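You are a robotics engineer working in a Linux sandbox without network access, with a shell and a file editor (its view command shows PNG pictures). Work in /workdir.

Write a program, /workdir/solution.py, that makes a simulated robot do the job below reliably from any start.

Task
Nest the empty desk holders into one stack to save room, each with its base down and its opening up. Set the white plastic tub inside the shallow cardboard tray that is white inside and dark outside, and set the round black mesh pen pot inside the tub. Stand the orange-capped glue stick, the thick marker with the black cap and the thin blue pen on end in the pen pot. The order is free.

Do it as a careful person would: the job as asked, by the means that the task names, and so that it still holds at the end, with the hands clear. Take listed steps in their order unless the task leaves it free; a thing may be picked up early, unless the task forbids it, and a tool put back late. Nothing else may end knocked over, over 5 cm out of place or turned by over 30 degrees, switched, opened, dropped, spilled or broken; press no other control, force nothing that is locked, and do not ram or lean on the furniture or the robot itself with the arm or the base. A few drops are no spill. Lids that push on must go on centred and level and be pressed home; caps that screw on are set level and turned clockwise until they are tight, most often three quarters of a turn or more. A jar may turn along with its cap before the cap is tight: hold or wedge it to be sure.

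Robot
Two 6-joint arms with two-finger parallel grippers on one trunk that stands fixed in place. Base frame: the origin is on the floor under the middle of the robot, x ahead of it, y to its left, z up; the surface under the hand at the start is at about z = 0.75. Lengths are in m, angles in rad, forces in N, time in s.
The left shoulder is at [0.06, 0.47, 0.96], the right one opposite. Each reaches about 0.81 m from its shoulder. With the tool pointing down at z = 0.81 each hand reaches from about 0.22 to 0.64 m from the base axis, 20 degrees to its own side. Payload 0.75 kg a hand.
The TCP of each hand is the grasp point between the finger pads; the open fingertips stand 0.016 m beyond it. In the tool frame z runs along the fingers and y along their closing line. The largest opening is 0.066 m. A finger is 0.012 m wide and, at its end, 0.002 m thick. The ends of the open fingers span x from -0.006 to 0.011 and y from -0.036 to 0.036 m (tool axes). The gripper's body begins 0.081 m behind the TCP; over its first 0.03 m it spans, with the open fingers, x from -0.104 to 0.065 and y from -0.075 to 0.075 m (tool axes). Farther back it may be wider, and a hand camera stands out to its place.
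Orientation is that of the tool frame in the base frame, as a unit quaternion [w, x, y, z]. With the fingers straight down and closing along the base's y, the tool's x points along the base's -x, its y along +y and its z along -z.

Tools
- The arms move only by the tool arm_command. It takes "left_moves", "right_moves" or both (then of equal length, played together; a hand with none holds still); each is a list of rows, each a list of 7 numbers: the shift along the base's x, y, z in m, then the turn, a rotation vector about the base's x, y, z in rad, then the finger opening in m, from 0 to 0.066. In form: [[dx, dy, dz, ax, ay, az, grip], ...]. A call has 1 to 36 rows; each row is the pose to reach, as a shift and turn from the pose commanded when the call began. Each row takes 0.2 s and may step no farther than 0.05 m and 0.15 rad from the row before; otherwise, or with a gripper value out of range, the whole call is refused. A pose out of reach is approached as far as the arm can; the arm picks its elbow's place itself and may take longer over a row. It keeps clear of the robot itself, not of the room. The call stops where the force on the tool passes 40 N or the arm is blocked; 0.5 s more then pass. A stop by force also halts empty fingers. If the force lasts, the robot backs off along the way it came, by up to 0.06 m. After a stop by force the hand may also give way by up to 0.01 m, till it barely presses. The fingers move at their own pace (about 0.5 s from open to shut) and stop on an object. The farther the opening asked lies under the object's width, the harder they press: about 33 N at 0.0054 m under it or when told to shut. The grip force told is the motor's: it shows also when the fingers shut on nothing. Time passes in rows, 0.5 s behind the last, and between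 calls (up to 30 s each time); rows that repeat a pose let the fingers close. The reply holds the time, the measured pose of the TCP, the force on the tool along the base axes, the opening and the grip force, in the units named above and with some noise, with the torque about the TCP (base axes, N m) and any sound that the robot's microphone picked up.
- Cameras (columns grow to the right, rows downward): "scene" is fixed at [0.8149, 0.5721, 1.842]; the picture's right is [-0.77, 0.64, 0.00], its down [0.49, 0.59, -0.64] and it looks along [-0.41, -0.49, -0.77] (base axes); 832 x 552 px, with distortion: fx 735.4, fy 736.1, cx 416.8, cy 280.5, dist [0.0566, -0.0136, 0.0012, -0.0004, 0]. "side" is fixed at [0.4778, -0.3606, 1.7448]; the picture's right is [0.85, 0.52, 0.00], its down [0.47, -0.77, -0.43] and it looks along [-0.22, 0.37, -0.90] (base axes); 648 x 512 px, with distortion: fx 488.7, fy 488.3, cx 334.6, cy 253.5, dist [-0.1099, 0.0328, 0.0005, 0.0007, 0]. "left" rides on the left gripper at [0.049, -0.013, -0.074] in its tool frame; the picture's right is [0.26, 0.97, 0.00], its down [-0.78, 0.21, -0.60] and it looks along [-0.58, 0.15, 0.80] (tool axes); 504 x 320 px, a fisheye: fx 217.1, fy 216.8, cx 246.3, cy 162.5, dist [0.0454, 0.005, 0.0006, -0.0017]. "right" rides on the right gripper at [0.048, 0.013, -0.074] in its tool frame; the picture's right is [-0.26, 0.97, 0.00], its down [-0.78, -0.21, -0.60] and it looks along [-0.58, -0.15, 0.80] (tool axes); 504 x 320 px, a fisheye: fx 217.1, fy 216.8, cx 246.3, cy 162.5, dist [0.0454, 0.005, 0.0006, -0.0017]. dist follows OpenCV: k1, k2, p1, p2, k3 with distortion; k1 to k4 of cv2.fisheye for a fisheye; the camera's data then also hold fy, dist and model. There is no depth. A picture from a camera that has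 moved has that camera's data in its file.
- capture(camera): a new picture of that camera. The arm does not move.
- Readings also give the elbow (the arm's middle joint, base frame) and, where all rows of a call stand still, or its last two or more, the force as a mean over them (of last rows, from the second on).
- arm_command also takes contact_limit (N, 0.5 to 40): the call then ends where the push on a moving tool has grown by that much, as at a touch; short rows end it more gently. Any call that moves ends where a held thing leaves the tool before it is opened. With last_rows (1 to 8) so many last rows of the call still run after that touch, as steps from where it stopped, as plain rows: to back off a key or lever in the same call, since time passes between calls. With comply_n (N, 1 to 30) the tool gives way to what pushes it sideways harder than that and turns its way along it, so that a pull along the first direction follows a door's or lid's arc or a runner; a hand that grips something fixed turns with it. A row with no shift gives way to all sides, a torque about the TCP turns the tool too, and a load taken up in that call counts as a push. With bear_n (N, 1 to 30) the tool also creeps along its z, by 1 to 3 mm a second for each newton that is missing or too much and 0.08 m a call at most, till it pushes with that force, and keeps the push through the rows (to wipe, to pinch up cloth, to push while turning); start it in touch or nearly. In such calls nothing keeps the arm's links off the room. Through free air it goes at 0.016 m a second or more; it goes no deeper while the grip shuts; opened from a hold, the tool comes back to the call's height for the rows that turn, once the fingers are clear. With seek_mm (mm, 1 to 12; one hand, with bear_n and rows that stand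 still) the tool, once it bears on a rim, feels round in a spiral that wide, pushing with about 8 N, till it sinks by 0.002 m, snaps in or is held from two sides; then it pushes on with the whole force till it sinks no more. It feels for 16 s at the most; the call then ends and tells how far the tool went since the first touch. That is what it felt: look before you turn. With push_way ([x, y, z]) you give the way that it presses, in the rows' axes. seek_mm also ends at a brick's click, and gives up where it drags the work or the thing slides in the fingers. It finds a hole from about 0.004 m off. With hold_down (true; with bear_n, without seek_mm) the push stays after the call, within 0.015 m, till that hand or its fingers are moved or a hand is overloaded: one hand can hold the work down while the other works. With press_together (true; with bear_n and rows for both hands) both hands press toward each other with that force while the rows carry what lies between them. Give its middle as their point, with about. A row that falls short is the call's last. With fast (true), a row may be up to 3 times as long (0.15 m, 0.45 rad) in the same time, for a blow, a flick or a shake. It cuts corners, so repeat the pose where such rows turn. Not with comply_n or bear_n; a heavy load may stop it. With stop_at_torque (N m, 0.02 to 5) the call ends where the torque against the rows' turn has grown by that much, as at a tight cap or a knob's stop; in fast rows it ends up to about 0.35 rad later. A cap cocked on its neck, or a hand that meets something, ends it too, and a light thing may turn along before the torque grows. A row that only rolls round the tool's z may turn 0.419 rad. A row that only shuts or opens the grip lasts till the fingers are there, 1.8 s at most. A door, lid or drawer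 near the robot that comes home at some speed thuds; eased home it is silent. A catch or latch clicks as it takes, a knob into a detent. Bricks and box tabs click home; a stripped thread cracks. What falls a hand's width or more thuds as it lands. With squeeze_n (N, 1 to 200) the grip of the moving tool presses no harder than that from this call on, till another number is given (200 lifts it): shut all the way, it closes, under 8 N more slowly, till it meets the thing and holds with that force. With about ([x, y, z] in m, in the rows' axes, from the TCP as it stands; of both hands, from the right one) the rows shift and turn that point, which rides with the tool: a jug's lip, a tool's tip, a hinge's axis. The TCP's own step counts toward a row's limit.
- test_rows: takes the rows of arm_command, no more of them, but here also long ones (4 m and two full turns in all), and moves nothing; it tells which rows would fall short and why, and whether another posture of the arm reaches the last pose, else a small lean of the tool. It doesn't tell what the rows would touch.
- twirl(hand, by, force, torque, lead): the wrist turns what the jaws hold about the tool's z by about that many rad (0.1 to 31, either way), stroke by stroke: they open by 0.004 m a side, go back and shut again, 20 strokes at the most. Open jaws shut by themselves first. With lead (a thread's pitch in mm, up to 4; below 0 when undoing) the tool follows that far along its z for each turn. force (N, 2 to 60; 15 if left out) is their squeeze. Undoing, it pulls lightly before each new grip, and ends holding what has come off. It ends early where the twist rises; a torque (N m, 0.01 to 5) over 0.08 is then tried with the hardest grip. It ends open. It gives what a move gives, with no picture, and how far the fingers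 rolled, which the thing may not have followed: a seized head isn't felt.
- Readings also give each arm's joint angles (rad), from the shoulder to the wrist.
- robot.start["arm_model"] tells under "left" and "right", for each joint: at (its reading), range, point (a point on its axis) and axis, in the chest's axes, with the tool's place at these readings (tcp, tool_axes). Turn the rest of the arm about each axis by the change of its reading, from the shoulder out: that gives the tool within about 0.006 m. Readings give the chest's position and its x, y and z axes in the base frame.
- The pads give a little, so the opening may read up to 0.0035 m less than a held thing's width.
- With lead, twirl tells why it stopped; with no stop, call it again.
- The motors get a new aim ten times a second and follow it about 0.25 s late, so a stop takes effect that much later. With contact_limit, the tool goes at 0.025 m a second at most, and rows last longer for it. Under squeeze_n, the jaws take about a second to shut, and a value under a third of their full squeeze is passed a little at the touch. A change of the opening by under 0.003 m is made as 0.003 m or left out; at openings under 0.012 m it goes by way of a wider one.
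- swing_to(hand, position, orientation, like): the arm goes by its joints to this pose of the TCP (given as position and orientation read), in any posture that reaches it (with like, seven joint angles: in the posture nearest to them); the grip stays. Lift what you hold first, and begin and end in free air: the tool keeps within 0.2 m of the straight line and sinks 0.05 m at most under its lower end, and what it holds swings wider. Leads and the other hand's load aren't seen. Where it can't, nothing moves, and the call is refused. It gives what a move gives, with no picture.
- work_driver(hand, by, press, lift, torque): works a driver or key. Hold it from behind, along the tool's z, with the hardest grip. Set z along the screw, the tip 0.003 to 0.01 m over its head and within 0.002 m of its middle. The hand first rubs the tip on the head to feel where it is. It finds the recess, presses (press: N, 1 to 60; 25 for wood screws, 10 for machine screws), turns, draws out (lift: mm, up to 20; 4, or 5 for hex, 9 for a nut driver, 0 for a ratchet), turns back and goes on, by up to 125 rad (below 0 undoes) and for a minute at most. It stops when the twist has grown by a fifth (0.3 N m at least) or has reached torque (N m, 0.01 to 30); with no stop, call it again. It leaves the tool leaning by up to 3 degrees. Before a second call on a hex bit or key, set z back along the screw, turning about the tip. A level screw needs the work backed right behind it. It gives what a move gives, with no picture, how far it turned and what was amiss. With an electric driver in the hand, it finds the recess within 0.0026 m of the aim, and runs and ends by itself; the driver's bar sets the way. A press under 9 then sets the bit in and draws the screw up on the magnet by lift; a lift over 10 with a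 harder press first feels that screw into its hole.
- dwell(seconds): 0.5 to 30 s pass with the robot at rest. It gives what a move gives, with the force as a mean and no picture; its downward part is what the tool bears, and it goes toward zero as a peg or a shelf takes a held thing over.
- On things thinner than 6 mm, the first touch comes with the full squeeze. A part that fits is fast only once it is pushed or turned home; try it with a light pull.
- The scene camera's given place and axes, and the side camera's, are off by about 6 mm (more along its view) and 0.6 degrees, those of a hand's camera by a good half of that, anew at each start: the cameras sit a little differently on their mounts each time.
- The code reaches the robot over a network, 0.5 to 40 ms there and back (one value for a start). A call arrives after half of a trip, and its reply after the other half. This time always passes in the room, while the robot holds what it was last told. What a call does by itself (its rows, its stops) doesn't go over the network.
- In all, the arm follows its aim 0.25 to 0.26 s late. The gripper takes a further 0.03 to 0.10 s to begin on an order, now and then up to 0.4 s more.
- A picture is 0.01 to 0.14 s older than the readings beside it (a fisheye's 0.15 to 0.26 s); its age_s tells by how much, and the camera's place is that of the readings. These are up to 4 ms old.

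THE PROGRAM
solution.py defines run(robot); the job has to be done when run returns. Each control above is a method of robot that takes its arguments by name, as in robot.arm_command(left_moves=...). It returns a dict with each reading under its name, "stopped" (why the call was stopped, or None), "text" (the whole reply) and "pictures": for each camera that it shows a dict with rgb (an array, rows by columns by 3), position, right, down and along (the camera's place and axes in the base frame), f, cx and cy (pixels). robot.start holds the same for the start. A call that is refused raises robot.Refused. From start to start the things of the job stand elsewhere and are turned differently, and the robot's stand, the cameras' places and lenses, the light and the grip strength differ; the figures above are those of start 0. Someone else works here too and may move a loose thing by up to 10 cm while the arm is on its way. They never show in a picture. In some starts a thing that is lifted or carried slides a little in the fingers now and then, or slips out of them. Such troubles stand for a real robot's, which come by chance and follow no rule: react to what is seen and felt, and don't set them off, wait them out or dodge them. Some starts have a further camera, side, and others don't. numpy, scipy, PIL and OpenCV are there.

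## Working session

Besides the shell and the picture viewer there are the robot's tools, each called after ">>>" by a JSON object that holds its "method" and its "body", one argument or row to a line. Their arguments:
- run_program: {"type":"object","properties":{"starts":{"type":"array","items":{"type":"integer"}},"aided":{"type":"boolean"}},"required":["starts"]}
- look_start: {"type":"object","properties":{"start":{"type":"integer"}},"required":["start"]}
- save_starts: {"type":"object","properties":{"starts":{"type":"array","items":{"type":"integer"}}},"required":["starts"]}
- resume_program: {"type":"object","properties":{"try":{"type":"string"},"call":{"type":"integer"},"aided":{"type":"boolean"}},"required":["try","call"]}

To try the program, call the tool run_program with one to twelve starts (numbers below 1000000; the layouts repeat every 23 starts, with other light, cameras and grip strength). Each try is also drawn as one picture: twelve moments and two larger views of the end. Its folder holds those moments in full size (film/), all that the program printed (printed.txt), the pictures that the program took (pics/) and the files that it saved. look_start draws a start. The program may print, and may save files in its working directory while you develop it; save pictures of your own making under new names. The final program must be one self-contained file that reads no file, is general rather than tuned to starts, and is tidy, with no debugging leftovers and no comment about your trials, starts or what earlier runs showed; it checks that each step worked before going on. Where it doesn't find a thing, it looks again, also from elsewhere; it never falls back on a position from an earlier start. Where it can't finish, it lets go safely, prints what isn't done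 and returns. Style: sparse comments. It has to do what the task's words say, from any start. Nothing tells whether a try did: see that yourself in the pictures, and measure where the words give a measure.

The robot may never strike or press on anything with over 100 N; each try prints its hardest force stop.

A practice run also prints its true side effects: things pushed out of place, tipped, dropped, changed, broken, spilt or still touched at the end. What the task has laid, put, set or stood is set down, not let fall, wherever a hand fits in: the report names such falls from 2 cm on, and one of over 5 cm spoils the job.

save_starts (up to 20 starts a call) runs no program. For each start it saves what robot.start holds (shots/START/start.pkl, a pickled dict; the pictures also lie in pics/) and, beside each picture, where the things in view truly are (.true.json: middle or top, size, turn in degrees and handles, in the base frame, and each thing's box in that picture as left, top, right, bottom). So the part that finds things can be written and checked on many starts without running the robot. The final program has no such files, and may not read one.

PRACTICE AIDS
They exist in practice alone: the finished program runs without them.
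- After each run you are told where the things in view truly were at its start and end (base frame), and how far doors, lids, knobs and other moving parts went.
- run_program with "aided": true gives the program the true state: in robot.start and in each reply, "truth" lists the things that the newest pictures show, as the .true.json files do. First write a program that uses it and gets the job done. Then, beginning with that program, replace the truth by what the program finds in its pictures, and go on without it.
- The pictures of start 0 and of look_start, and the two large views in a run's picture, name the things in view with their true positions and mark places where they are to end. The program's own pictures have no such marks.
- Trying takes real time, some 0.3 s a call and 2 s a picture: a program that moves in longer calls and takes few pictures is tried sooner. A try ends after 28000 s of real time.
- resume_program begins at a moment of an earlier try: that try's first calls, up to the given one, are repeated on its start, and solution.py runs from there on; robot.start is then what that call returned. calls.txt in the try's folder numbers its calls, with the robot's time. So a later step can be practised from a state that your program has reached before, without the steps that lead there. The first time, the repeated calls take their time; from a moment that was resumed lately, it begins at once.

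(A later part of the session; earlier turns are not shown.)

```bash
cd /workdir/dev; cat src/c_things.py src/d_plan.py
```

```text
CELL = 0.004
BRIGHT, BLUE, ORANGE = np.array([1, 1, 1]) / 3, np.array([-1, 0, 1]), np.array([2, -1.4, -0.6])
EDGE = np.dtype([("point", "f4", 3), ("axis", "f4", 3), ("tint", "f4", 3), ("radius", "f4"), ("bulge", "f4"),
                 ("loose", "f4"), ("weight", "f4")])


def edges(points, axes, tint, radius=0.0, bulge=0.0, loose=0.0, weight=1.0):
    """Short pieces of outline and the colour change expected across them.

    With a radius a piece is a strip with two borders, without one it is a step. With a bulge it is a
    colour border round a stick. Loose is the gain for a strip's contrast of any other colour.
    """
    out = np.zeros(len(points), EDGE)
    for name, value in zip(EDGE.names, (points, axes, tint, radius, bulge, loose, weight)):
        out[name] = value
    return out


class Thing:
    pose = holder = home = None
    sure = fell = False
    returns = 0  # how often it was put back on the desk

    @property
    def standing(self):
        return abs(self.pose[2, 2]) > 0.7

    @property
    def placed(self):
        known = self.holder and self.pose is not None and self.holder.pose is not None
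        return bool(known and not self.fell and self.sits(inv(self.holder.pose) @ self.pose))

    @property
    def potted(self):
        return isinstance(self, Rod) and self.placed

    @property
    def foot(self):
        return apply(self.pose, self.skin)[:, 2].min()

    @property
    def top(self):
        return apply(self.pose, self.skin)[:, 2].max()


class Bin(Thing):
    """An open holder; its frame lies in the middle of its base."""

    def __init__(self, name, half, corner, height, floor, lip=0.001, taper=0.0, bank=0.0):
        self.name, self.half, self.corner = name, np.array(half), corner
        self.height, self.floor, self.lip, self.taper = height, floor, lip, taper
        self.bank = bank  # lean of fingers that touch both the lip and the wall under it
        self.round, self.radius = half[0] == corner, half[1]
        self.thinnest = 0.0008
        self.skin = np.vstack([self.loop(z, (height - z) * taper + lip * (z < height), 0.012)[0]
                               for z in np.linspace(0, height, 6)])

    def loop(self, z, inset, step):
        return rounded_loop(*(self.half - inset), max(self.corner - inset, 0), z, step)

    def beyond(self, local):
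        """How far points in this frame lie outside the rim, seen from above."""
        d = abs(local[..., :2]) - self.half + self.corner
        return norm(np.maximum(d, 0), axis=-1) + np.minimum(d.max(-1), 0) - self.corner

    def gap(self, points):
        local = apply(inv(self.pose), points)
        out, above = self.beyond(local), local[..., 2] - self.height
        wall = abs(out + self.lip + self.taper * np.maximum(-above, 0))
        rim = np.maximum(abs(out + self.lip / 2) - self.lip / 2, 0)
        return np.minimum(np.hypot(wall, np.maximum(above, 0)), np.hypot(rim, above))

    def hides(self, points, eye):
        start, end = apply(inv(self.pose), points), apply(inv(self.pose), eye)
        levels = np.linspace(0, self.height, 5)[:, None]
        share = np.clip((levels - start[:, 2]) / np.maximum(end[2] - start[:, 2], 1e-6), 0, 1)
        crossings = start + share[..., None] * (end - start)
        inside = self.beyond(crossings) + (self.height - crossings[..., 2]) * self.taper < 0.002
        within = (self.beyond(start) < 0) & (start[:, 2] > 0)
        return np.where(within, ~inside[-1], inside.any(0)) & (start[:, 2] < self.height)

    def centred(self, hold):
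        """Its pose in the tool frame once the fingers have brought it into their middle."""
        rim = apply(hold, self.loop(self.height - 0.01, self.lip / 2, 0.004)[0])
        return shifted(hold, -rim[norm(rim, axis=1).argmin()] * (0, 1, 0))

    def sits(self, T):
        base = apply(T, self.loop(0, self.lip + self.taper * self.height, 0.02)[0])
        return T[2, 2] > np.cos(rad(8)) and self.holder.beyond(base).max() < 0 and base[:, 2].mean() < 0.015


class Rod(Thing):
    """A stick along its own z; its frame lies in its middle."""

    def __init__(self, name, length, radius, stub, hue, parts, borders, ends=()):
        self.name, self.length, self.radius, self.hue = name, length, radius, hue
        self.stub = stub  # length left behind the grasp
        self.round, self.thinnest = True, 2 * radius - 0.006
        self.skin = np.vstack([rounded_loop(radius, radius, radius, z, 0.008)[0]
                               for z in np.linspace(-length / 2, length / 2, 15)])
        pieces = [edges([z * UP], UP, tint, bulge=radius, weight=weight) for z, tint, weight in borders]
        pieces += [edges(np.linspace(low, high, count)[:, None] * UP, UP, tint, radius, loose=loose, weight=weight)
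                   for low, high, count, tint, loose, weight in (*parts, *ends)]
        self.outlines = np.concatenate(pieces[:len(borders) + len(parts)]), np.concatenate(pieces)

    @property
    def edges(self):
        """An end face only shows while the stick stands."""
        return self.outlines[bool(self.pose is not None and self.standing)]

    def gap(self, points):
        local = apply(inv(self.pose), points)
        out, past = norm(local[..., :2], axis=-1) - self.radius, abs(local[..., 2]) - self.length / 2
        return np.hypot(np.maximum(out, 0), np.maximum(past, 0)) + np.minimum(np.maximum(out, past), 0)

    @staticmethod
    def centred(hold):
        axis = hold[:3, 2]
        return frame(rot_vec(np.cross(axis, unit(axis * (1, 0, 1)))) @ hold[:3, :3], hold[:3, 3] * (1, 0, 1))

    def sits(self, T):
        ends = apply(T, np.outer([-0.5, 0.5], UP) * self.length)
        low = ends[ends[:, 2].argmin()]
        return self.standing and self.holder.beyond(low) < 0 and abs(low[2]) < 0.025


class Desk:
    def __init__(self):
        tray = self.tray = Bin("cardboard tray", (0.2035, 0.1255), 0.002, 0.046, 0.002)
        tub = self.tub = Bin("white tub", (0.135, 0.085), 0.036, 0.1, 0.003, lip=0.008, taper=0.13, bank=rad(19))
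        pot = self.pot = Bin("pen pot", (0.04, 0.04), 0.04, 0.098, 0.004, lip=0.002)
        points, axes = tray.loop(0.046, 0, 0.016)
        straight = (tray.half - abs(points[:, :2])).max(1) > 0.025
        tray.edges = edges(points[straight], axes[straight], 2.5 * BRIGHT)
        tub.edges = np.concatenate([edges(*tub.loop(0.1, 0, 0.014), 6 * BRIGHT),
                                    edges(*tub.loop(0.1, 0.0085, 0.028), -12 * BRIGHT, weight=0.5)])
        pot.edges = np.concatenate([edges(*pot.loop(0.096, 0.002, 0.007), -3 * BRIGHT, 0.002, loose=4),
                                    edges(*pot.loop(0.004, 0.003, 0.014), -3 * BRIGHT, 0.001, weight=0.5)])
        self.glue = Rod("glue stick", 0.097, 0.0123, 0.008, ORANGE,
                        [(0.016, 0.044, 6, 2.5 * ORANGE, 0, 1.5), (-0.04, 0.004, 6, 3 * BRIGHT, 1, 1)],
                        [(0.011, 2.5 * ORANGE, 3)])
        self.marker = Rod("marker", 0.135, 0.0088, 0.015, np.zeros(3),
                          [(-0.055, 0.016, 9, 2.5 * BRIGHT, 2.5, 1), (0.031, 0.06, 5, -4 * BRIGHT, 4, 1)],
                          [(0.021, -1.5 * BRIGHT, 3), (-0.06, 1.5 * BRIGHT, 2)],
                          [(-0.065, -0.063, 2, -3 * BRIGHT, 0, 1.5)])
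        self.pen = Rod("blue pen", 0.142, 0.005, 0.023, BLUE,
                       [(-0.058, 0.015, 10, 1.8 * BLUE, 0, 1), (0.025, 0.049, 4, -3 * BRIGHT, 2, 0.6)],
                       [(0.02, -2.5 * BLUE, 2), (-0.063, 2.5 * BLUE, 1.5)])
        self.rods = [self.glue, self.marker, self.pen]
        self.things = [tray, tub, pot, *self.rods]
        for thing, holder in zip(self.things[1:], (tray, tub, pot, pot, pot)):
            thing.holder = holder
        self.clutter = np.zeros((0, 3))

    def bins(self):
        return [thing for thing in self.things if isinstance(thing, Bin) and thing.pose is not None]

    def contents(self, holder):
        inside = [thing for thing in self.things if thing.holder is holder and thing.placed]
        return inside + [deeper for thing in inside for deeper in self.contents(thing)]

    def settled(self, thing, T):
        """The pose made level and brought to rest on the desk or in the holders under it."""
        axis = T[:3, 2]
        R = rot_vec(np.cross(axis, unit(axis * ((0, 0, 1) if abs(axis[2]) > 0.7 else (1, 1, 0))))) @ T[:3, :3]
        larger = [other for other in self.things[:min(self.things.index(thing), 3)] if other.pose is not None]
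        level = TABLE + sum(other.floor for other in larger if other.beyond(apply(inv(other.pose), T[:3, 3])) < 0)
        return frame(R, (*T[:2, 3], level - (thing.skin @ R[2]).min()))

    def propped(self, thing):
        return distance(thing.pose, self.settled(thing, thing.pose)) > 0.012

    def relief(self, skip):
        """Heights of the holders' walls on a grid of cells, with the base's origin in the middle."""
        heights = np.full((800, 800), TABLE, np.float32)
        for thing in set(self.bins()) - {skip}:
            points = apply(thing.pose, thing.skin)
            np.maximum.at(heights, tuple(np.int32(points[:, :2] / CELL + 400).T), points[:, 2])
        return cv2.dilate(heights, np.ones((3, 3)))

    def gap(self, points, skip=()):
        """Distance of each point from the robot's deck and the things on the desk."""
        gaps = np.hypot(np.maximum(points[..., 0] - 0.178, 0), np.maximum(points[..., 2] - 0.836, 0))
        for thing in self.things:
            if thing.pose is not None and thing not in skip:
                gaps = np.minimum(gaps, thing.gap(points))
        for x, y, top in self.clutter:
            out = np.hypot(points[..., 0] - x, points[..., 1] - y) - 0.022
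            gaps = np.minimum(gaps, np.hypot(np.maximum(out, 0), np.maximum(points[..., 2] - top, 0)))
        return gaps


ROLLS = (0, np.pi)


def backed(T, length):
    """The pose from which the fingers come down to T without a move along their closing line."""
    return shifted(T, length * unit(UP - T[2, 1] * T[:3, 1]))


def squeeze_cost(gap, wanted):
    return 10 * max(1 - gap / wanted, 0) ** 2 if gap > wanted / 6 else np.inf


def change_cost(former, T):
    return 0 if former is None else min(80 * distance(former, T), 2.5)


def ball_gap(A, B):
    return (norm(A[:, None, :3] - B[:, :3], axis=-1) - A[:, None, 3] - B[:, 3]).min()


def cheapest(options, extra_cost):
    """The option, a tuple that begins with its cost, that is best when the dearer-to-reckon rest is added."""
    best, limit = None, np.inf
    for cost, *option in sorted(options, key=lambda option: option[0]):
        if cost >= limit:
            break
        cost += extra_cost(*option, limit - cost)
        if cost < limit:
            best, limit = (cost, *option), cost
    return best


class Planner:
    def __init__(self, desk, arms):
        self.desk, self.arms = desk, arms
        self.misses = []

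    def nearest_arm(self, point):
        return min(self.arms, key=lambda arm: norm(point - arm.shoulder))

    def hand_cost(self, T, opening, thing=None, held=False):
        """Cost of the hand's nearness to all but what the fingers take, at T and on the way down to it."""
        fingers, body = (apply(T, part) for part in hand_skin(opening))
        cost = squeeze_cost(body[:, 2].min() - TABLE, 0.02) + squeeze_cost(fingers[:, 2].min() - TABLE + 0.012, 0.006)
        for points, skip, wanted in ((fingers, [thing], 0.012), (body, [thing] * held, 0.025)):
            points = points[points[:, 2] < TABLE + 0.17]
            if len(points):
                column = points + np.array([0, 0.012, 0.03])[:, None, None] * (backed(T, 1) - T)[:3, 3]
                cost += squeeze_cost(self.desk.gap(column, skip).min(), wanted)
        return cost

    def grasps(self, thing):
        """Yields (kind, cost, TCP pose, opening).

        Grasps of one kind leave the same ways into the holder; those of no kind only serve to move a thing aside.
        """
        if isinstance(thing, Bin):
            return self.rim_grasps(thing)
        stout = thing is self.desk.glue and thing.standing
        return itertools.chain(self.top_grasps(thing) if stout else [],
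                               [] if stout and not self.desk.propped(thing) else self.side_grasps(thing))

    @staticmethod
    def rim_grasps(thing):
        tipped = thing.round and thing.pose[2, 2] < 0.95
        for k, turn, tilt, roll in itertools.product(range(16) if thing.round else (4, 12), (1, -1),
                                                     rad(range(0, 73 if tipped else 37, 12)), ROLLS):
            out = flat(k * np.pi / 8)
            bank = rot_vec(thing.bank * np.cross(UP, out))
            # Flat fingers slanted across a curved wall only hold it near their tips.
            depth = max(0.01 - 0.013 * tilt * thing.round, 0.002)
            point = out * (thing.half[1] - thing.lip / 2) + thing.height * UP - depth * bank[:, 2]
            T = thing.pose @ frame(bank @ tool(k * np.pi / 8 + turn * np.pi / 2, tilt, roll), point)
            cost = tilt + 3 * tilt ** 2 + roll / 8
            yield (0 if thing.round else k, turn, tilt, roll), cost, T, 0.046
            if tipped:
                yield None, cost + 2 + 3 * thing.returns, T, 0.046

    @staticmethod
    def top_grasps(rod):
        up = rod.pose[:3, 2] * np.sign(rod.pose[2, 2])
        top = frame(rot_vec(np.cross(UP, up)), rod.pose[:3, 3] + (rod.length / 2 - 0.002) * up)
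        for heading, tilt, roll, opening in itertools.product(np.arange(16) * np.pi / 8, rad([0, 12, 24, 36]), ROLLS,
                                                              (0.056, 0.036)):
            yield (tilt, roll), tilt + roll / 8 + 60 * (0.056 - opening), top @ frame(tool(heading, tilt, roll)), opening

    @staticmethod
    def side_grasps(rod):
        holds = [(True, rod.length / 2 - rod.stub, tilt) for tilt in rad([21, 28, 35, 42])]
        holds += [(False, back, tilt) for back in (-0.025, 0, 0.025, 0.045) for tilt in rad([0, 18, 36])
                  if back < rod.length / 2 - rod.stub]
        steep = np.arcsin(min(abs(rod.pose[2, 2]), 1))
        banks = np.linspace(-1, 1, 5 if steep < 0.2 else 15) * min(35 * rod.radius + 2 * steep, 2.9)
        for end, (direct, back, tilt), roll, bank, slack in itertools.product((1, -1), holds, ROLLS, banks, (0.022, 0.012)):
            along, opening = end * rod.pose[:3, 2], 2 * rod.radius + slack
            R = rot_vec(bank * along) @ tool(bearing(along), tilt + steep * np.sign(along[2]), roll)
            point, outward = rod.pose[:3, 3] - back * along, unit(np.cross(R[:, 1], along))
            outward *= -np.sign(outward @ R[:, 2])
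            fingers = hand_skin(opening)[0] @ R.T
            off_desk = (TABLE + 0.001 - point[2] - fingers[:, 2].min()) / max(outward[2], 0.3)
            point += outward * max(off_desk, -(fingers @ outward).min() - max(rod.radius, 0.008))
            cost = roll / 3 + 12 * R[2, 1] ** 2 + 150 * (0.022 - slack)
            cost += 4 * abs(tilt - rad(35)) if direct else 5.5 + 3 * rod.returns + tilt + 20 * abs(back)
            yield (end, tilt, roll) if direct else None, cost, frame(R, point), opening

    @staticmethod
    def upright(hold):
        """The turn of a held stick that stands with its gripped end up and the fingers pointing along x."""
        up = hold[:3, 2] * (1 if hold[:3, 2] @ hold[:3, 3] < 0 else -1)
        ahead = unit(UP - up[2] * up) if abs(up[2]) < 0.99 else unit(np.cross(up, [0, 1, 0]))
        return np.array([ahead, np.cross(up, ahead), up]) @ hold[:3, :3]

    def seats(self, arm, thing, hold):
        """Yields (cost, pose) for the held thing in the holder where it belongs."""
        desk, holder = self.desk, thing.holder.pose
        if isinstance(thing, Bin):
            spots = lattice(np.linspace(-0.04, 0.04, 5), np.linspace(-1, 1, 5) * (0.01 if thing.round else 0.03),
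                            [thing.holder.floor])
            later = [self.nearest_arm(rod.pose[:3, 3]) for rod in desk.rods if rod.pose is not None]
            for spot, turn in itertools.product(spots, rad(range(0, 360, 15 if thing.round else 180))):
                T = frame(rot_z(bearing(holder[:3, 0]) + turn), apply(holder, spot))
                stretch = max(norm(T[:2, 3] - user.shoulder[:2]) for user in later + [arm])
                yield abs(spot) @ (7, 60 if thing.round else 20, 0) + 40 * max(stretch - 0.6, 0), T
            return
        floor = holder[:3, 3] + thing.holder.floor * UP
        stout = thing is desk.glue
        radii = (0.01, 0.014) if stout else (0.007, 0.014, 0.021)
        spots = [r * flat(a) for r in radii for a in np.arange(16) * np.pi / 8]
        headings = bearing(floor - arm.shoulder) + rad(np.arange(-60, 61, 15))
        for heading, lean in itertools.product(headings, [0] if stout else rad([0, 6, 12])):
            R = rot_z(heading) @ rot_y(lean)
            poses = [frame(R @ self.upright(hold), floor + spot + R[:, 2] * thing.length / 2) for spot in spots]
            gaps = desk.gap(np.array([apply(T, thing.skin) for T in poses]), [thing]).min(1)
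            for gap, spot, T in zip(gaps, spots, poses):
                cost = squeeze_cost(gap, 0.012) + 2 * lean + 300 * (radii[-1] - norm(spot)) * stout
                if cost < np.inf:
                    yield cost, T

    def rests(self, arm, thing, hold):
        """Yields (cost, pose) for the held thing on the open desk; a lying stick is in line with the arm."""
        if not thing.round:
            yield 0, thing.home
            return
        ways = [] if thing in self.desk.rods[1:] else [(turn, 0) for turn in rad(range(0, 360, 30))]
        if isinstance(thing, Rod):
            ways += [(turn, np.pi / 2) for turn in rad([-20, 0, 20, 160, 180, 200])]
        beside = self.desk.tray.pose[1, 3] + arm.side * np.array([0.22, 0.26, 0.3])
        for spot, (turn, pitch) in itertools.product(lattice((0.38, 0.43, 0.48), beside, [0]), ways):
            R = rot_z(bearing(spot - arm.shoulder) + turn) @ rot_y(pitch)
            T = self.desk.settled(thing, frame(R @ self.upright(hold) if isinstance(thing, Rod) else R, spot))
            skin = apply(T, thing.skin[::3])
            lane = np.vstack([skin, skin + 0.04 * unit(arm.shoulder - spot) * (1, 1, 0)])
            cost = squeeze_cost(self.desk.gap(lane, [thing]).min(), 0.06) + 6 * abs(spot[0] - 0.43)
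            yield cost + pitch * abs(np.sin(turn)), T

    def rise(self, thing):
        """How far above its seat a thing is clear of its holder and of what stands in it."""
        tops = [other.top for other in (thing.holder, *self.desk.contents(thing.holder)) if other is not thing]
        return max(tops) - thing.holder.pose[2, 3] + (0.04 if thing is self.desk.tub else 0.028)

    def release(self, thing):
        if isinstance(thing, Rod):
            return 2 * thing.radius + 0.009
        return 0.05 if thing is self.desk.tub else 0.026

    def best_seat(self, arm, thing, hold, former=None, aside=False):
        """(cost, TCP pose) of the best way to set the held thing down, or None."""
        options, rise = [], (0.04 if aside else self.rise(thing)) * UP
        for cost, seat in (self.rests if aside else self.seats)(arm, thing, hold):
            T = seat @ inv(hold)
            q, above = arm.ik(T), arm.ik(shifted(T, rise))
            if q is not None and above is not None and abs(q - above).max() < 1.2:
                cost += arm.strain(q) + arm.strain(above) / 2 + 0.25 * norm(above - arm.q) * bool(arm.load)
                options.append((cost + change_cost(former, T), T))
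        options = sorted(options, key=lambda option: option[0])[:150]
        return cheapest(options, lambda T, _: self.hand_cost(T, self.release(thing), thing, True))

    def best_grasp(self, arm, thing, former=None):
        """(cost, kind, TCP pose, opening) of the best grasp that also lets the thing be set down, or None."""
        options, onward = [], {}
        for kind, cost, T, opening in self.grasps(thing):
            q, above = arm.ik(T), arm.ik(backed(T, 0.06))
            if q is not None and above is not None and abs(q - above).max() < 1.2 and abs(T[2, 1]) < 0.75:
                cost += arm.strain(q) + arm.strain(above) / 2 + 0.1 * abs(q[5]) + change_cost(former, T)
                cost += 2 * sum(distance(miss, T) < 0.015 for miss in self.misses)
                options.append((cost, kind, T, opening))

        def extra_cost(kind, T, opening, budget):
            cost = self.hand_cost(T, opening, thing)
            if cost < budget and (kind is None or kind not in onward):
                onward[kind] = self.best_seat(arm, thing, inv(T) @ thing.pose, aside=kind is None)
            if cost >= budget or not onward[kind]:
                return np.inf
            return cost + onward[kind][0] + 0.15 * abs(arm.ik(T) - arm.ik(onward[kind][1])).max()

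        return cheapest(options, extra_cost)

    def vantage(self, arm, target, away, dislike, busy):
        """A pose with a free view of the target, clear of the other arm in its busy postures."""
        taken = np.vstack([arm.other.balls(q) for q in busy])
        options = []
        for turn, slant, far in itertools.product(rad(range(-90, 91, 15)), rad([10, 25, 40, 55]), (1, 1.2, 1.45)):
            heading = bearing(target - arm.shoulder) + turn
            T = arm.eye_on(target, heading, slant, far * away)
            q, sight = arm.ik(T), tool(heading, slant)[:, 2]
            if q is not None:
                beam = np.c_[target - np.linspace(0.08, far * away, 8)[:, None] * sight, np.zeros(8)]
                cost = arm.strain(q) + 3 * far + dislike(sight) + 0.2 * norm(q - arm.q)
                cost += 3 * squeeze_cost(ball_gap(arm.balls(q), taken), 0.06) + squeeze_cost(ball_gap(beam, taken), 0.03) / 4
                options.append((cost, T))
        best = cheapest(options, lambda T, _: self.hand_cost(shifted(T, -0.025 * UP), OPEN))

    def path_gap(self, arm, path):
        skin = np.vstack([*hand_skin(arm.opening), *([apply(arm.hold, arm.load.skin)] if arm.load else [])])
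        points = np.vstack([apply(arm.fk(q), skin) for q in path])
        gap = ball_gap(np.vstack([arm.balls(q) for q in path]), arm.other.balls(arm.other.q)) + 0.01
        points = points[points[:, 2] < TABLE + 0.2]
        if len(points):
            gap = min(gap, self.desk.gap(points, [arm.load]).min(), points[:, 2].min() - TABLE)
        return gap

    def lift(self, arm):
        """A short way up for a thing just gripped, away from what it stands against."""
        T, skin = arm.pose, apply(arm.load.pose, arm.load.skin)
        steps = [0.04 * UP] + [0.04 * UP + 0.01 * flat(a) for a in rad(range(0, 360, 45))]
        steps = [step for step in steps if arm.ik(shifted(T, step)) is not None] or steps
        return shifted(T, max(steps, key=lambda step: min(self.desk.gap(skin + step / 2, [arm.load]).min(), 0.008)))

    def route(self, arm, goal):
        """A joint path to the pose that keeps the hand and its load in free air, or None."""
        start, end, best = arm.pose, arm.ik(goal), (0.004, None)
        if end is None:
            return None
        wanted = 0.8 * np.clip(self.path_gap(arm, [end]), 0.006, 0.03)
        tight = max(0.03 - self.path_gap(arm, [arm.q]), 0)
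        high = [q for q in (arm.ik(frame(tool(bearing(p - arm.shoulder)), (*p[:2], 1.1))) for p in
                            (start[:3, 3], goal[:3, 3], arm.shoulder + (0.25, 0, 0))) if q is not None]
        for via, lift in itertools.product([None, *high], (0, 0.02, 0.05, 0.09, 0.14)):
            top = max(start[2, 3], goal[2, 3]) + lift
            for first, last in ((top - start[2, 3], top - goal[2, 3]), (top - start[2, 3], 0), (lift, lift)):
                A, B = shifted(start, first * UP), shifted(goal, last * UP)
                up, down, over = arm.line(start, A) if first else [arm.q], arm.line(B, goal), arm.ik(B)
                if up is None or down is None or over is None:
                    continue
                ways = [arm.line(A, B), arm.sweep(up[-1], over)]
                for across in ways if via is None else [arm.sweep(up[-1], via) + arm.sweep(via, over)]:
                    if across and abs(across[0] - up[-1]).max() < 0.4:
                        path = up + across + down
                        gap = min(self.path_gap(arm, up) + tight, self.path_gap(arm, across + down))
                        if gap >= wanted:
                            return path
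                        best = max(best, (gap, path), key=lambda option: option[0])
        return best[1]
```

```bash
cd /workdir/dev; cat src/e_view.py src/f_sight.py
```

```text
def soft(x):
    return x / np.sqrt(1 + x * x)


def blurred(image, sigma):
    return cv2.GaussianBlur(image, (0, 0), sigma)


def nudged(T, change):
    return frame(rot_vec(change[:3]) @ T[:3, :3], T[:3, 3] + change[3:])


def twists(R, p):
    """Twists about the base's origin for turns about, then shifts along, the axes R at p."""
    return np.block([[R, np.zeros((3, 3))], [np.cross(p, R.T).T, R]])


class View:
    """A picture from a hand camera; its pose follows the arm's calibration."""

    def __init__(self, picture, arm):
        self.arm, self.read = arm, arm.read.copy()
        self.focal = np.float32([picture["f"], picture["fy"]])
        self.centre = np.float32([picture["cx"], picture["cy"]])
        self.bend = [float(k) for k in picture["dist"][:4]]
        u, _, v = np.linalg.svd(np.array([picture["right"], picture["down"], picture["along"]]).T)
        self.in_tool = inv(arm.fk(self.read)) @ frame(u @ v, picture["position"])
        self.slack = np.eye(4)
        self.place()
        rgb = blurred(np.float32(picture["rgb"]), 0.7)
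        self.image = np.dstack([rgb, self.clear(rgb.shape[:2])])

    def place(self):
        self.pose = self.arm.fk(self.read + self.arm.offset) @ self.in_tool @ self.arm.mount @ self.slack

    def pixel(self, local):
        off_axis = np.hypot(local[..., 0], local[..., 1]) + 1e-9
        t = np.minimum(np.arctan2(off_axis, local[..., 2]), 1.6)
        k, s = self.bend, t * t
        scale = t * (1 + s * (k[0] + s * (k[1] + s * (k[2] + s * k[3])))) / off_axis
        return local[..., :2] * scale[..., None] * self.focal + self.centre

    def project(self, points):
        return self.pixel(apply(inv(self.pose), points))

    def sample(self, uv):
        uv = np.float32(uv)
        count = uv.size // 2
        padded = np.resize(uv, (count // 1024 + 1, 1024, 2))
        return cv2.remap(self.image, padded, None, cv2.INTER_LINEAR).reshape(-1, 4)[:count].reshape(*uv.shape[:-1], 4)

    def clear(self, shape):
        """1 where the picture shows the room, 0 on the fingers, the other arm and the lens's rim."""
        hidden = np.zeros(shape, np.uint8)
        for side in (1, -1):
            rings = []
            for depth in np.linspace(0.002, 0.086, 13):
                half, thick = 0.007 + 0.29 * depth, min(0.002 + 0.32 * depth, 0.026)
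                ring = lattice(0.002 + np.linspace(-half, half, 9),
                               side * (self.arm.width / 2 + np.linspace(0, thick, 4)), [0.016 - depth])
                rings.append(self.pixel(apply(inv(self.in_tool), ring)))
            for pair in zip(rings, rings[1:]):
                cv2.fillConvexPoly(hidden, cv2.convexHull(np.int32(np.vstack(pair))), 1)
        for *centre, radius in self.arm.other.balls(self.arm.other.q):
            sight = centre - self.pose[:3, 3]
            across = unit(np.cross(sight, self.pose[:3, 0]))
            loop = rounded_loop(radius, radius, radius, 0, 0.02)[0][:, :2] @ [across, unit(np.cross(sight, across))]
            if sight @ self.pose[:3, 2] > 0:
                cv2.fillConvexPoly(hidden, cv2.convexHull(np.int32(self.project(centre + loop))), 1)
        hidden = cv2.dilate(hidden, cv2.getStructuringElement(cv2.MORPH_ELLIPSE, (11, 11)))
        rows, columns = np.indices(shape)
        return np.float32((hidden == 0) & (np.hypot(columns - self.centre[0], rows - self.centre[1]) < 244))

    def cover(self, points):
        """Leaves out the part of the picture that these points span."""
        hull = cv2.convexHull(np.int32(self.project(points)))
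        self.image[..., 3] = cv2.fillConvexPoly(self.image[..., 3].copy(), hull, 0)

    def probe(self, pieces, R, p):
        """For poses R, p: the pieces' places and cross directions in the camera's frame and the picture.

        Their weights come last; a piece seen end on counts for little.
        """
        R = np.float32(self.pose[:3, :3].T @ R).transpose(0, 2, 1)
        points = pieces["point"] @ R + np.float32((p - self.pose[:3, 3]) @ self.pose[:3, :3])[:, None]
        axes, away = pieces["axis"] @ R, norm(points, axis=-1, keepdims=True)
        rays = points / away
        cosine = (axes * rays).sum(-1, keepdims=True)
        normals = unit(np.where(pieces["bulge"][:, None] > 0, axes - cosine * rays, np.cross(axes, rays)))
        points = points + normals * cosine * pieces["bulge"][:, None]
        size = away / self.focal[0]
        uv = self.pixel(points)
        weights = pieces["weight"] / pieces["weight"].sum() * np.minimum(8 * (1 - cosine[..., 0] ** 2), 1)
        return points, normals, size, uv, self.pixel(points + normals * size) - uv, weights

    def contrast(self, pieces, uv, step, size, blur, level=None):
        """How well each piece shows at uv, from -1 to 1, and whether it lies in the clear."""
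        radius, span = pieces["radius"][:, None] / size, np.maximum(blur / size, 1.3)
        strip = pieces["radius"] > 0
        inner, outer = np.where(strip[:, None], np.maximum(radius - span, 0), -span), radius + span
        colours = self.sample(np.stack([uv + step * at for at in (-inner, -outer, inner, outer)]))
        clear = colours[..., 3].min(0) > 0.99
        colours = colours[..., :3]
        level = colours.mean(0) + 12 if level is None else level
        a, b = (colours[0] - colours[1]) / level, (colours[2] - colours[3]) / level
        one, two = (soft(np.einsum("...c,...c", d, pieces["tint"])) for d in (a, b))
        both = (one + two) / 4 + np.minimum(one, two) / 2
        any_colour = soft(np.sqrt(np.maximum(np.einsum("...c,...c", a, b), 0) / 3) * pieces["loose"])
        return np.where(strip, np.maximum(both, any_colour), one), clear

    def score(self, pieces, R, p, blur):
        """Evidence for each pose: near 1 for a plain full view, 0 for no view, below 0 for a miss."""
        scores, chunk = np.zeros(len(p)), 60000 // len(pieces)
        for k in range(0, len(p), chunk):
            _, _, size, uv, step, weights = self.probe(pieces, R[k:k + chunk], p[k:k + chunk])
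            shown, clear = self.contrast(pieces, uv, step, size, blur)
            scores[k:k + chunk] = ((shown - 0.25) * clear * weights).sum(1)
        return scores / 0.7

    def match(self, thing, T, reach, bins):
        """Looks for each piece within reach of where pose T puts it.

        Gives points on the thing, the normals of the planes through the lens in which they were seen,
        their weights, and the share of the outline that is in view.
        """
        pieces = thing.edges
        points, normals, size, uv, step, weights = (a[0] for a in self.probe(pieces, T[None, :3, :3], T[None, :3, 3]))
        shares = np.linspace(-1, 1, 25)[:, None, None]
        shifts = shares * (reach / size + 1.5)
        level = self.sample(uv + step * shifts[::3] * 1.5)[..., :3].mean(0) + 12
        # Averaging along each piece keeps the wires of a mesh from passing for it.
        beside = np.linspace(-2, 2, 3)[:, None, None, None] * unit(step[:, ::-1] * (1, -1))
        shown, clear = self.contrast(pieces, uv + step * shifts + beside, step, size, 0, level)
        shown, clear = shown.mean(0) * clear[1], clear[1]
        best = (shown * (1 - 0.25 * shares[..., 0] ** 2)).argmax(0)
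        k, each = best.clip(1, 23), np.arange(len(pieces))
        before, peak, after = shown[k - 1, each], shown[k, each], shown[k + 1, each]
        fine = np.clip((before - after) / np.minimum(before - 2 * peak + after, -1e-6) / 2, -1, 1)
        seen = points + normals * ((k + fine - 12)[:, None] / 12 * (reach + 1.5 * size))
        world = apply(self.pose, points)
        visible = clear[10:15].all(0)
        for other in bins:
            if other is not thing:
                visible &= ~other.hides(world, self.pose[:3, 3])
        planes = unit(normals - unit(seen) * (normals * unit(seen)).sum(1, keepdims=True))
        found = np.clip(2 * peak - 0.4, 0, 1) * visible * (best == k)
        return apply(inv(T), world), planes, found * weights, visible @ weights


ARM_DOUBT = np.r_[rad([1, 1.2, 1, 2, 2, 2, 0.35, 0.35, 0.35]), [0.003] * 3]
VIEW_DOUBT = np.r_[rad([0.25] * 3), [0.0012] * 3]


def spread(T, degrees, millimetres, about=None):
    """Columns are the likely errors of pose T: turns about and shifts along the base's axes or a frame's."""
    about = frame(p=T[:3, 3]) if about is None else about
    return twists(about[:3, :3], about[:3, 3] - T[:3, 3]) * np.r_[rad(degrees), np.array(millimetres) / 1000]


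def changed(T, changes):
    return Rotation.from_rotvec(changes[:, :3]).as_matrix() @ T[:3, :3], T[:3, 3] + changes[:, 3:]


def resting_poses(thing, lying, area):
    """Turns and places that cover an area of the desk, with their spacing."""
    low, high = np.array(area)
    if lying:
        along, across, turns = 0.014, min(0.8 * thing.radius, 0.007), np.arange(0, 360, min(1300 * thing.radius, 12))
    elif thing.round:
        along, across, turns = *[0.006 if isinstance(thing, Rod) else 0.003] * 2, [0]
    else:
        along, across, turns = 0.02, 0.02, np.arange(0, 180, 9)
    height = thing.radius if lying else thing.length / 2 if isinstance(thing, Rod) else 0
    size = norm(high - low) / 2
    grid = lattice(np.arange(-size, size, along), np.arange(-size, size, across), [0])
    R, p = [], []
    for turn in rad(turns):
        points = grid @ rot_z(turn).T + (*(low + high) / 2, TABLE + height + 0.002)
        p.append(points[((points[:, :2] > low) & (points[:, :2] < high)).all(1)])
        R.append(np.broadcast_to(rot_z(turn) @ rot_y(lying * np.pi / 2), (len(p[-1]), 3, 3)))
    return np.concatenate(R), np.concatenate(p), across


class Sight:
    """One running estimate of both arms' errors and of where the things are."""

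    def __init__(self, desk, arms):
        self.desk, self.arms = desk, arms
        for arm in arms:
            arm.offset, arm.mount = np.zeros(6), np.eye(4)
        self.slots = {arm: slice(12 * k, 12 * k + 12) for k, arm in enumerate(arms)}
        self.slots.update({thing: slice(24 + 6 * k, 30 + 6 * k) for k, thing in enumerate(desk.things)})
        self.posterior = np.diag(np.r_[ARM_DOUBT, ARM_DOUBT, np.ones(36)] ** 2)
        self.random = np.random.default_rng(0)
        self.begin([])

    def begin(self, views):
        """Takes up new pictures; what the earlier ones told becomes the prior."""
        self.views, self.seen, self.prior = views, [], self.posterior.copy()
        self.drift = np.zeros(len(self.prior) + 6 * len(views))

    def assume(self, thing, T, doubt):
        """Replaces what was known of a thing's pose."""
        thing.pose, slot = T, self.slots[thing]
        for cov in (self.prior, self.posterior):
            cov[slot, :] = cov[:, slot] = 0
            cov[slot, slot] = doubt @ doubt.T
        self.drift[slot] = 0

    def polish(self, thing, T, doubt, views=None):
        """(score, pose) of the best pose within about this doubt of T."""
        best, total = None, np.zeros(6)
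        for scale in (1, 0.6, 0.35, 0.2, 0.1):
            draws = total + self.random.normal(size=(160, 6)) * scale
            draws[0] = total
            R, p = changed(T, draws @ doubt.T)
            blur = 0.5 * scale * norm(doubt[3:], axis=0).max()
            scores = sum(np.maximum(view.score(thing.edges, R, p, blur), 0) for view in views or self.views)
            k = (scores - 0.004 * (draws ** 2).sum(1)).argmax()
            best, total = (scores[k], frame(R[k], p[k])), draws[k]
        return best

    def search(self, thing, R, p, spacing, count=5, apart=0.03):
        """The likeliest few distinct poses among many."""
        for pieces, keep in ((thing.edges[1::4], 3000), (thing.edges, 300)):
            scores = np.zeros(len(p))
            for view in self.views:
                near = np.flatnonzero(view.sample(view.project(p))[:, 3] > (0.5 if isinstance(thing, Rod) else -1))
                scores[near] += np.maximum(view.score(pieces, R[near], p[near], 0.8 * spacing), 0) ** 2
            order = np.argsort(-scores)[:keep]
            R, p = R[order], p[order]
        found = []
        for T in map(frame, R, p):
            if len(found) < count and all(norm(T[:3, 3] - F[:3, 3]) > apart or abs(T - F).max() > 0.5 for F in found):
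                found.append(T)
        return found

    def fit(self, things, reaches, hints=None):
        """Adjusts arms and things to the outlines in the pictures; hints say where a view shows a thing."""
        size, count, bins = len(self.drift), len(self.prior), self.desk.bins()
        prior = np.diag(np.r_[np.zeros(count), np.tile(VIEW_DOUBT, len(self.views)) ** -2.0])
        prior[:count, :count] = inv(self.prior)
        for reach in reaches:
            pairs = hints or {(view, thing): thing.pose for view in self.views for thing in things}
            matches = [(view, thing, *view.match(thing, T, reach, bins)[:3]) for (view, thing), T in pairs.items()]
            for _ in range(3):
                H, b = prior.copy(), -prior @ self.drift
                for view, thing, points, planes, weights in matches:
                    if weights.sum() < 0.12:
                        continue
                    points, planes = apply(thing.pose, points), planes @ view.pose[:3, :3].T
                    rays = points - view.pose[:3, 3]
                    pull = planes * view.focal[0] / norm(rays, axis=1, keepdims=True)
                    errors, A = (pull * rays).sum(1), np.c_[np.cross(points, pull), pull]
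                    tolerance = (8 if hints else 0.8) + 0.3 * reach * norm(pull, axis=1)
                    weights = weights * (4 if thing is self.desk.tray else 12) / (1 + (errors / tolerance) ** 2)
                    B, own = np.zeros((6, size)), count + 6 * self.views.index(view)
                    B[:, self.slots[thing]] = twists(np.eye(3), thing.pose[:3, 3])
                    B[:, own:own + 6] = -twists(view.pose[:3, :3], view.pose[:3, 3])
                    B[:, self.slots[view.arm]] = np.c_[-view.arm.hinges(view.read + view.arm.offset), B[:, own:own + 6]]
                    H += B.T @ (A.T * weights @ A) @ B
                    b -= B.T @ (A.T @ (weights * errors))
                self.shift(np.linalg.solve(H, b))
            hints = None
        self.posterior = inv(H)[:count, :count]

    def shift(self, step):
        self.drift += step
        for arm in self.arms:
            change = step[self.slots[arm]]
            arm.offset = arm.offset + change[:6]
            arm.mount = arm.mount @ nudged(np.eye(4), change[6:])
        for thing in self.desk.things:
            if thing.pose is not None:
                thing.pose = nudged(thing.pose, step[self.slots[thing]])
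        for view, change in zip(self.views, step[len(self.prior):].reshape(-1, 6)):
            view.slack = view.slack @ nudged(np.eye(4), change)
            view.place()

    def support(self, thing):
        """How much of the outline is found where it should be and how much is in view, summed over the views."""
        matches = [view.match(thing, thing.pose, 0.001, self.desk.bins()) for view in self.views]
        return sum(match[2].sum() for match in matches), sum(match[3] for match in matches)

    def evidence(self, thing):
        found, visible = self.support(thing)
        return found - (0.25 if thing.potted else 0.4) * visible - 0.06

    def confirm(self, thing, options, handicap=0.0, margin=0.0):
        """Fits each (pose, doubt) on trial and adopts the best, if the pictures bear it out; early ones are favoured."""
        others, reaches = [other for other in self.seen if other is not thing], (0.005, 0.0025, 0.001)
        pose, prior, posterior, drift = thing.pose, self.prior.copy(), self.posterior.copy(), self.drift.copy()
        best = margin, None
        for rank, option in enumerate(options):
            self.assume(thing, *option)
            self.fit(others + [thing], reaches)
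            merit = self.evidence(thing) * (1 if rank else 1.15) - min(rank, 2) * handicap
            best = max(best, (merit, option), key=lambda trial: trial[0])
            self.shift(drift - self.drift)
            thing.pose, self.prior, self.posterior = pose, prior.copy(), posterior.copy()
        if best[1]:
            self.assume(thing, *best[1])
            self.seen = others + [thing]
            self.fit(self.seen, reaches)
        thing.sure = bool(best[1])
        return thing.sure

    def anchor(self, areas):
        """Finds big things while the arms' errors are still unknown, and learns these errors from them."""
        hints = {}
        for thing, area in areas.items():
            options = []
            for T in self.search(thing, *resting_poses(thing, False, area), count=6):
                seen = {view: self.polish(thing, T, spread(T, (1.5, 1.5, 3), (15, 15, 6)), [view]) for view in self.views}
                options.append((sum(score ** 2 for score, _ in seen.values()), T, seen))
            _, T, seen = max(options, key=lambda option: option[0])
            self.assume(thing, shifted(T, -0.002 * UP), spread(T, (0.7, 0.7, 30), (50, 50, 1)))
            hints.update({(view, thing): pose for view, (score, pose) in seen.items() if score > 0.25})
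        self.fit(list(areas), (0.004, 0.008, 0.004, 0.002), hints)
        self.seen = [thing for thing in areas if self.evidence(thing) > 0]
        for thing in areas:
            thing.sure = thing in self.seen

    def resting(self, thing, area, postures, guess=None):
        """Likely (pose, doubt) of a thing that rests in an area, lying or not as the postures say."""
        guesses = [] if guess is None else [guess]
        poses = [T for lying in postures for T in self.search(thing, *resting_poses(thing, lying, area))]
        scored = []
        for T in (self.desk.settled(thing, T) for T in guesses + poses):
            turn = 0 if thing.round and abs(T[2, 2]) > 0.7 else 4
            scored.append(self.polish(thing, T, spread(T, (0, 0, turn), (5, 5, 0) if thing.round else (9, 9, 0))))
        scored.sort(key=lambda option: -option[0])
        poses = guesses + [T for score, T in scored[:3] if score > scored[0][0] / 2]
        return [(T, spread(T, (0.7, 0.7, 5), (10, 10, 1))) for T in (self.desk.settled(thing, T) for T in poses)]

    def toppled(self, thing, area):
        """Likely (pose, doubt) of a fallen thing that lies on or against the wall of a holder."""
        relief, spacing = self.desk.relief(thing), 0.007 if thing.round else 0.02
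        grid, skin = lattice(*[np.arange(low, high, spacing) for low, high in zip(*area)]), thing.skin
        turns = Rotation.random(700, 0)
        if not thing.round:
            turns = Rotation.from_rotvec(0.2 * turns.as_rotvec()) * Rotation.from_matrix(thing.pose[:3, :3])
        R, p = [], []
        for turn in turns.as_matrix():
            points = (skin @ turn.T)[::len(skin) // 50]
            cells = np.int32((grid[:, None] + points[:, :2]) / CELL + 400)
            heights = (relief[cells[..., 0], cells[..., 1]] - points[:, 2]).max(1)
            raised = heights + points[:, 2].min() - TABLE
            p.append(np.c_[grid, heights][(raised > 0.001) & (raised < 0.06)])
            R.append(np.broadcast_to(turn, (len(p[-1]), 3, 3)))
        found = self.search(thing, np.concatenate(R), np.concatenate(p), spacing, count=6)
        scored = [self.polish(thing, T, spread(T, (6, 6, 6), [1000 * spacing] * 3)) for T in found]
        return [(T, spread(T, (4, 4, 4), (6, 6, 6))) for _, T in sorted(scored, key=lambda option: -option[0])[:2]]

    def leaning(self, rod):
        """Likely (pose, doubt) of a stick that stands in the pot."""
        pot, count = rod.holder, 30000
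        feet, tops = (np.minimum(1.3 * np.sqrt(self.random.random((count, 1))), 1) * (pot.radius - pot.lip - rod.radius)
                      * unit(self.random.normal(size=(count, 3)) * (1, 1, 0)) for _ in range(2))
        axes = unit(tops - feet + (pot.height - pot.floor) * UP)
        R = Rotation.from_rotvec(unit(np.cross(UP, axes)) * np.arccos(axes[:, 2:])).as_matrix()
        p = pot.pose[:3, 3] + feet + pot.floor * UP + axes * rod.length / 2
        poses = [rod.pose] * rod.placed
        for turn in [0, np.pi] if not poses else [np.pi * (rod.pose[2, 2] < 0)]:
            found = self.search(rod, R @ rot_y(turn), p, 0.003, count=4, apart=0.009)
            poses += [self.polish(rod, T, spread(T, (2, 2, 0), (2, 2, 1)))[1] for T in found]
        return [(T, spread(T, (3, 3, 1), (3, 3, 1.5))) for T in poses]

    def glimpse(self, rod):
        """Whether the stick's colour shows in the pot from two sides; mesh and neighbours may hide its outline."""
        points = apply(rod.holder.pose, lattice(*[np.linspace(-0.028, 0.028, 15)] * 2, np.linspace(0.01, 0.095, 20)))
        colours = np.stack([view.sample(view.project(points)) for view in self.views])
        hues = colours[..., :3] @ rod.hue / (colours[..., :3].mean(-1) + 12)
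        shown = (hues - np.median(hues, 1, keepdims=True) > 0.33) & (colours[..., 3] > 0.99)
        return (shown.sum(0) >= 2).sum() >= 3

    def gripped(self, arm):
        """Likely (pose, doubt) of a load, which may have turned or slid between the pads."""
        thing, rod = arm.load, isinstance(arm.load, Rod)
        near = spread(thing.pose, (1.5, 7, 1.5) if rod else (5, 6, 2), (5, 1, 5), arm.pose)
        wide = spread(thing.pose, (2, 18, 2) if rod else (7, 12, 2), (8 if thing.round else 35, 1, 8), arm.pose)
        found = self.search(thing, *changed(thing.pose, self.random.normal(size=(6000, 6)) @ wide.T), 0.004, count=1)
        return [(T, near) for T in (thing.pose, self.polish(thing, thing.pose, near)[1],
                                    self.polish(thing, found[0], near / 2)[1])]

    def clutter(self, area, step=0.003):
        """Rows of x, y, top of tall things, found where the pictures agree with each other above the desk."""
        heights = TABLE + np.arange(0, 0.125, 0.008)
        axes = [np.arange(low, high, step) for low, high in zip(*area)]
        cells = np.float32(np.roll(np.stack(np.meshgrid(heights, *axes, indexing="ij"), -1), -1, -1))
        views = [view for view in self.views if view.arm.side * np.mean(area, 0)[1] > 0]
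        pixels = [np.float32(view.project(cells)) for view in views]
        for view, thing in itertools.product(views, self.desk.bins()):
            view.cover(apply(thing.pose, thing.skin * (1.06, 1.1, 1.05)))
        agreement, sights = np.zeros(cells.shape[:3]), np.zeros((len(views), *cells.shape[:3]), bool)
        for k, layer in enumerate(cells):
            details = []
            for view, uv, seen in zip(views, pixels, sights):
                colours, eye = view.sample(uv[k]), view.pose[:3, 3]
                seen[k] = (colours[..., 3] > 0.99) & (norm(layer[..., :2] - eye[:2], axis=-1) < 1.1 * (eye[2] - TABLE))
                mask, tone = np.float32(seen[k]), np.log(colours[..., :3] + 15)
                mean = blurred(tone * mask[..., None], 3) / (blurred(mask, 3)[..., None] + 1e-6)
                details.append(soft(5 * (tone - mean)) * mask[..., None])
            count, own = sights[:, k].sum(0), np.square(details).sum((0, 3))
            shared = np.square(np.sum(details, 0)).sum(-1) - own
            agreement[k] = blurred(shared, 1.6) / blurred(own * np.maximum(count - 1, 0) + 0.04 * count ** 2 + 1.5, 1.6)
        wins = np.zeros(agreement.shape)
        for view, uv, seen in zip(views, pixels, sights):
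            best, at = np.zeros(view.image.shape[:2]), tuple(np.int32(uv[seen] + 0.5).T[::-1])
            np.maximum.at(best, at, agreement[seen])
            wins[seen] += agreement[seen] > cv2.dilate(best, np.ones((3, 3)))[at] - 0.06
        agreement *= wins >= np.maximum(0.7 * sights.sum(0), 3)
        tops = np.take_along_axis(cells, agreement.argmax(0)[None, ..., None], 0)[0]
        self.desk.clutter = np.zeros((0, 3))
        tall = (agreement.max(0) > 0.45) & (tops[..., 2] > TABLE + 0.044) & (self.desk.gap(tops) > 0.02)
        count, labels = cv2.connectedComponents(cv2.morphologyEx(np.uint8(tall), cv2.MORPH_OPEN, np.ones((3, 3))))
        blobs = [labels == k for k in range(1, count) if agreement[:, labels == k].max() > 0.75]
        self.desk.clutter = np.array([np.median(tops[blob], 0) + 0.01 * UP for blob in blobs]).reshape(-1, 3)
```

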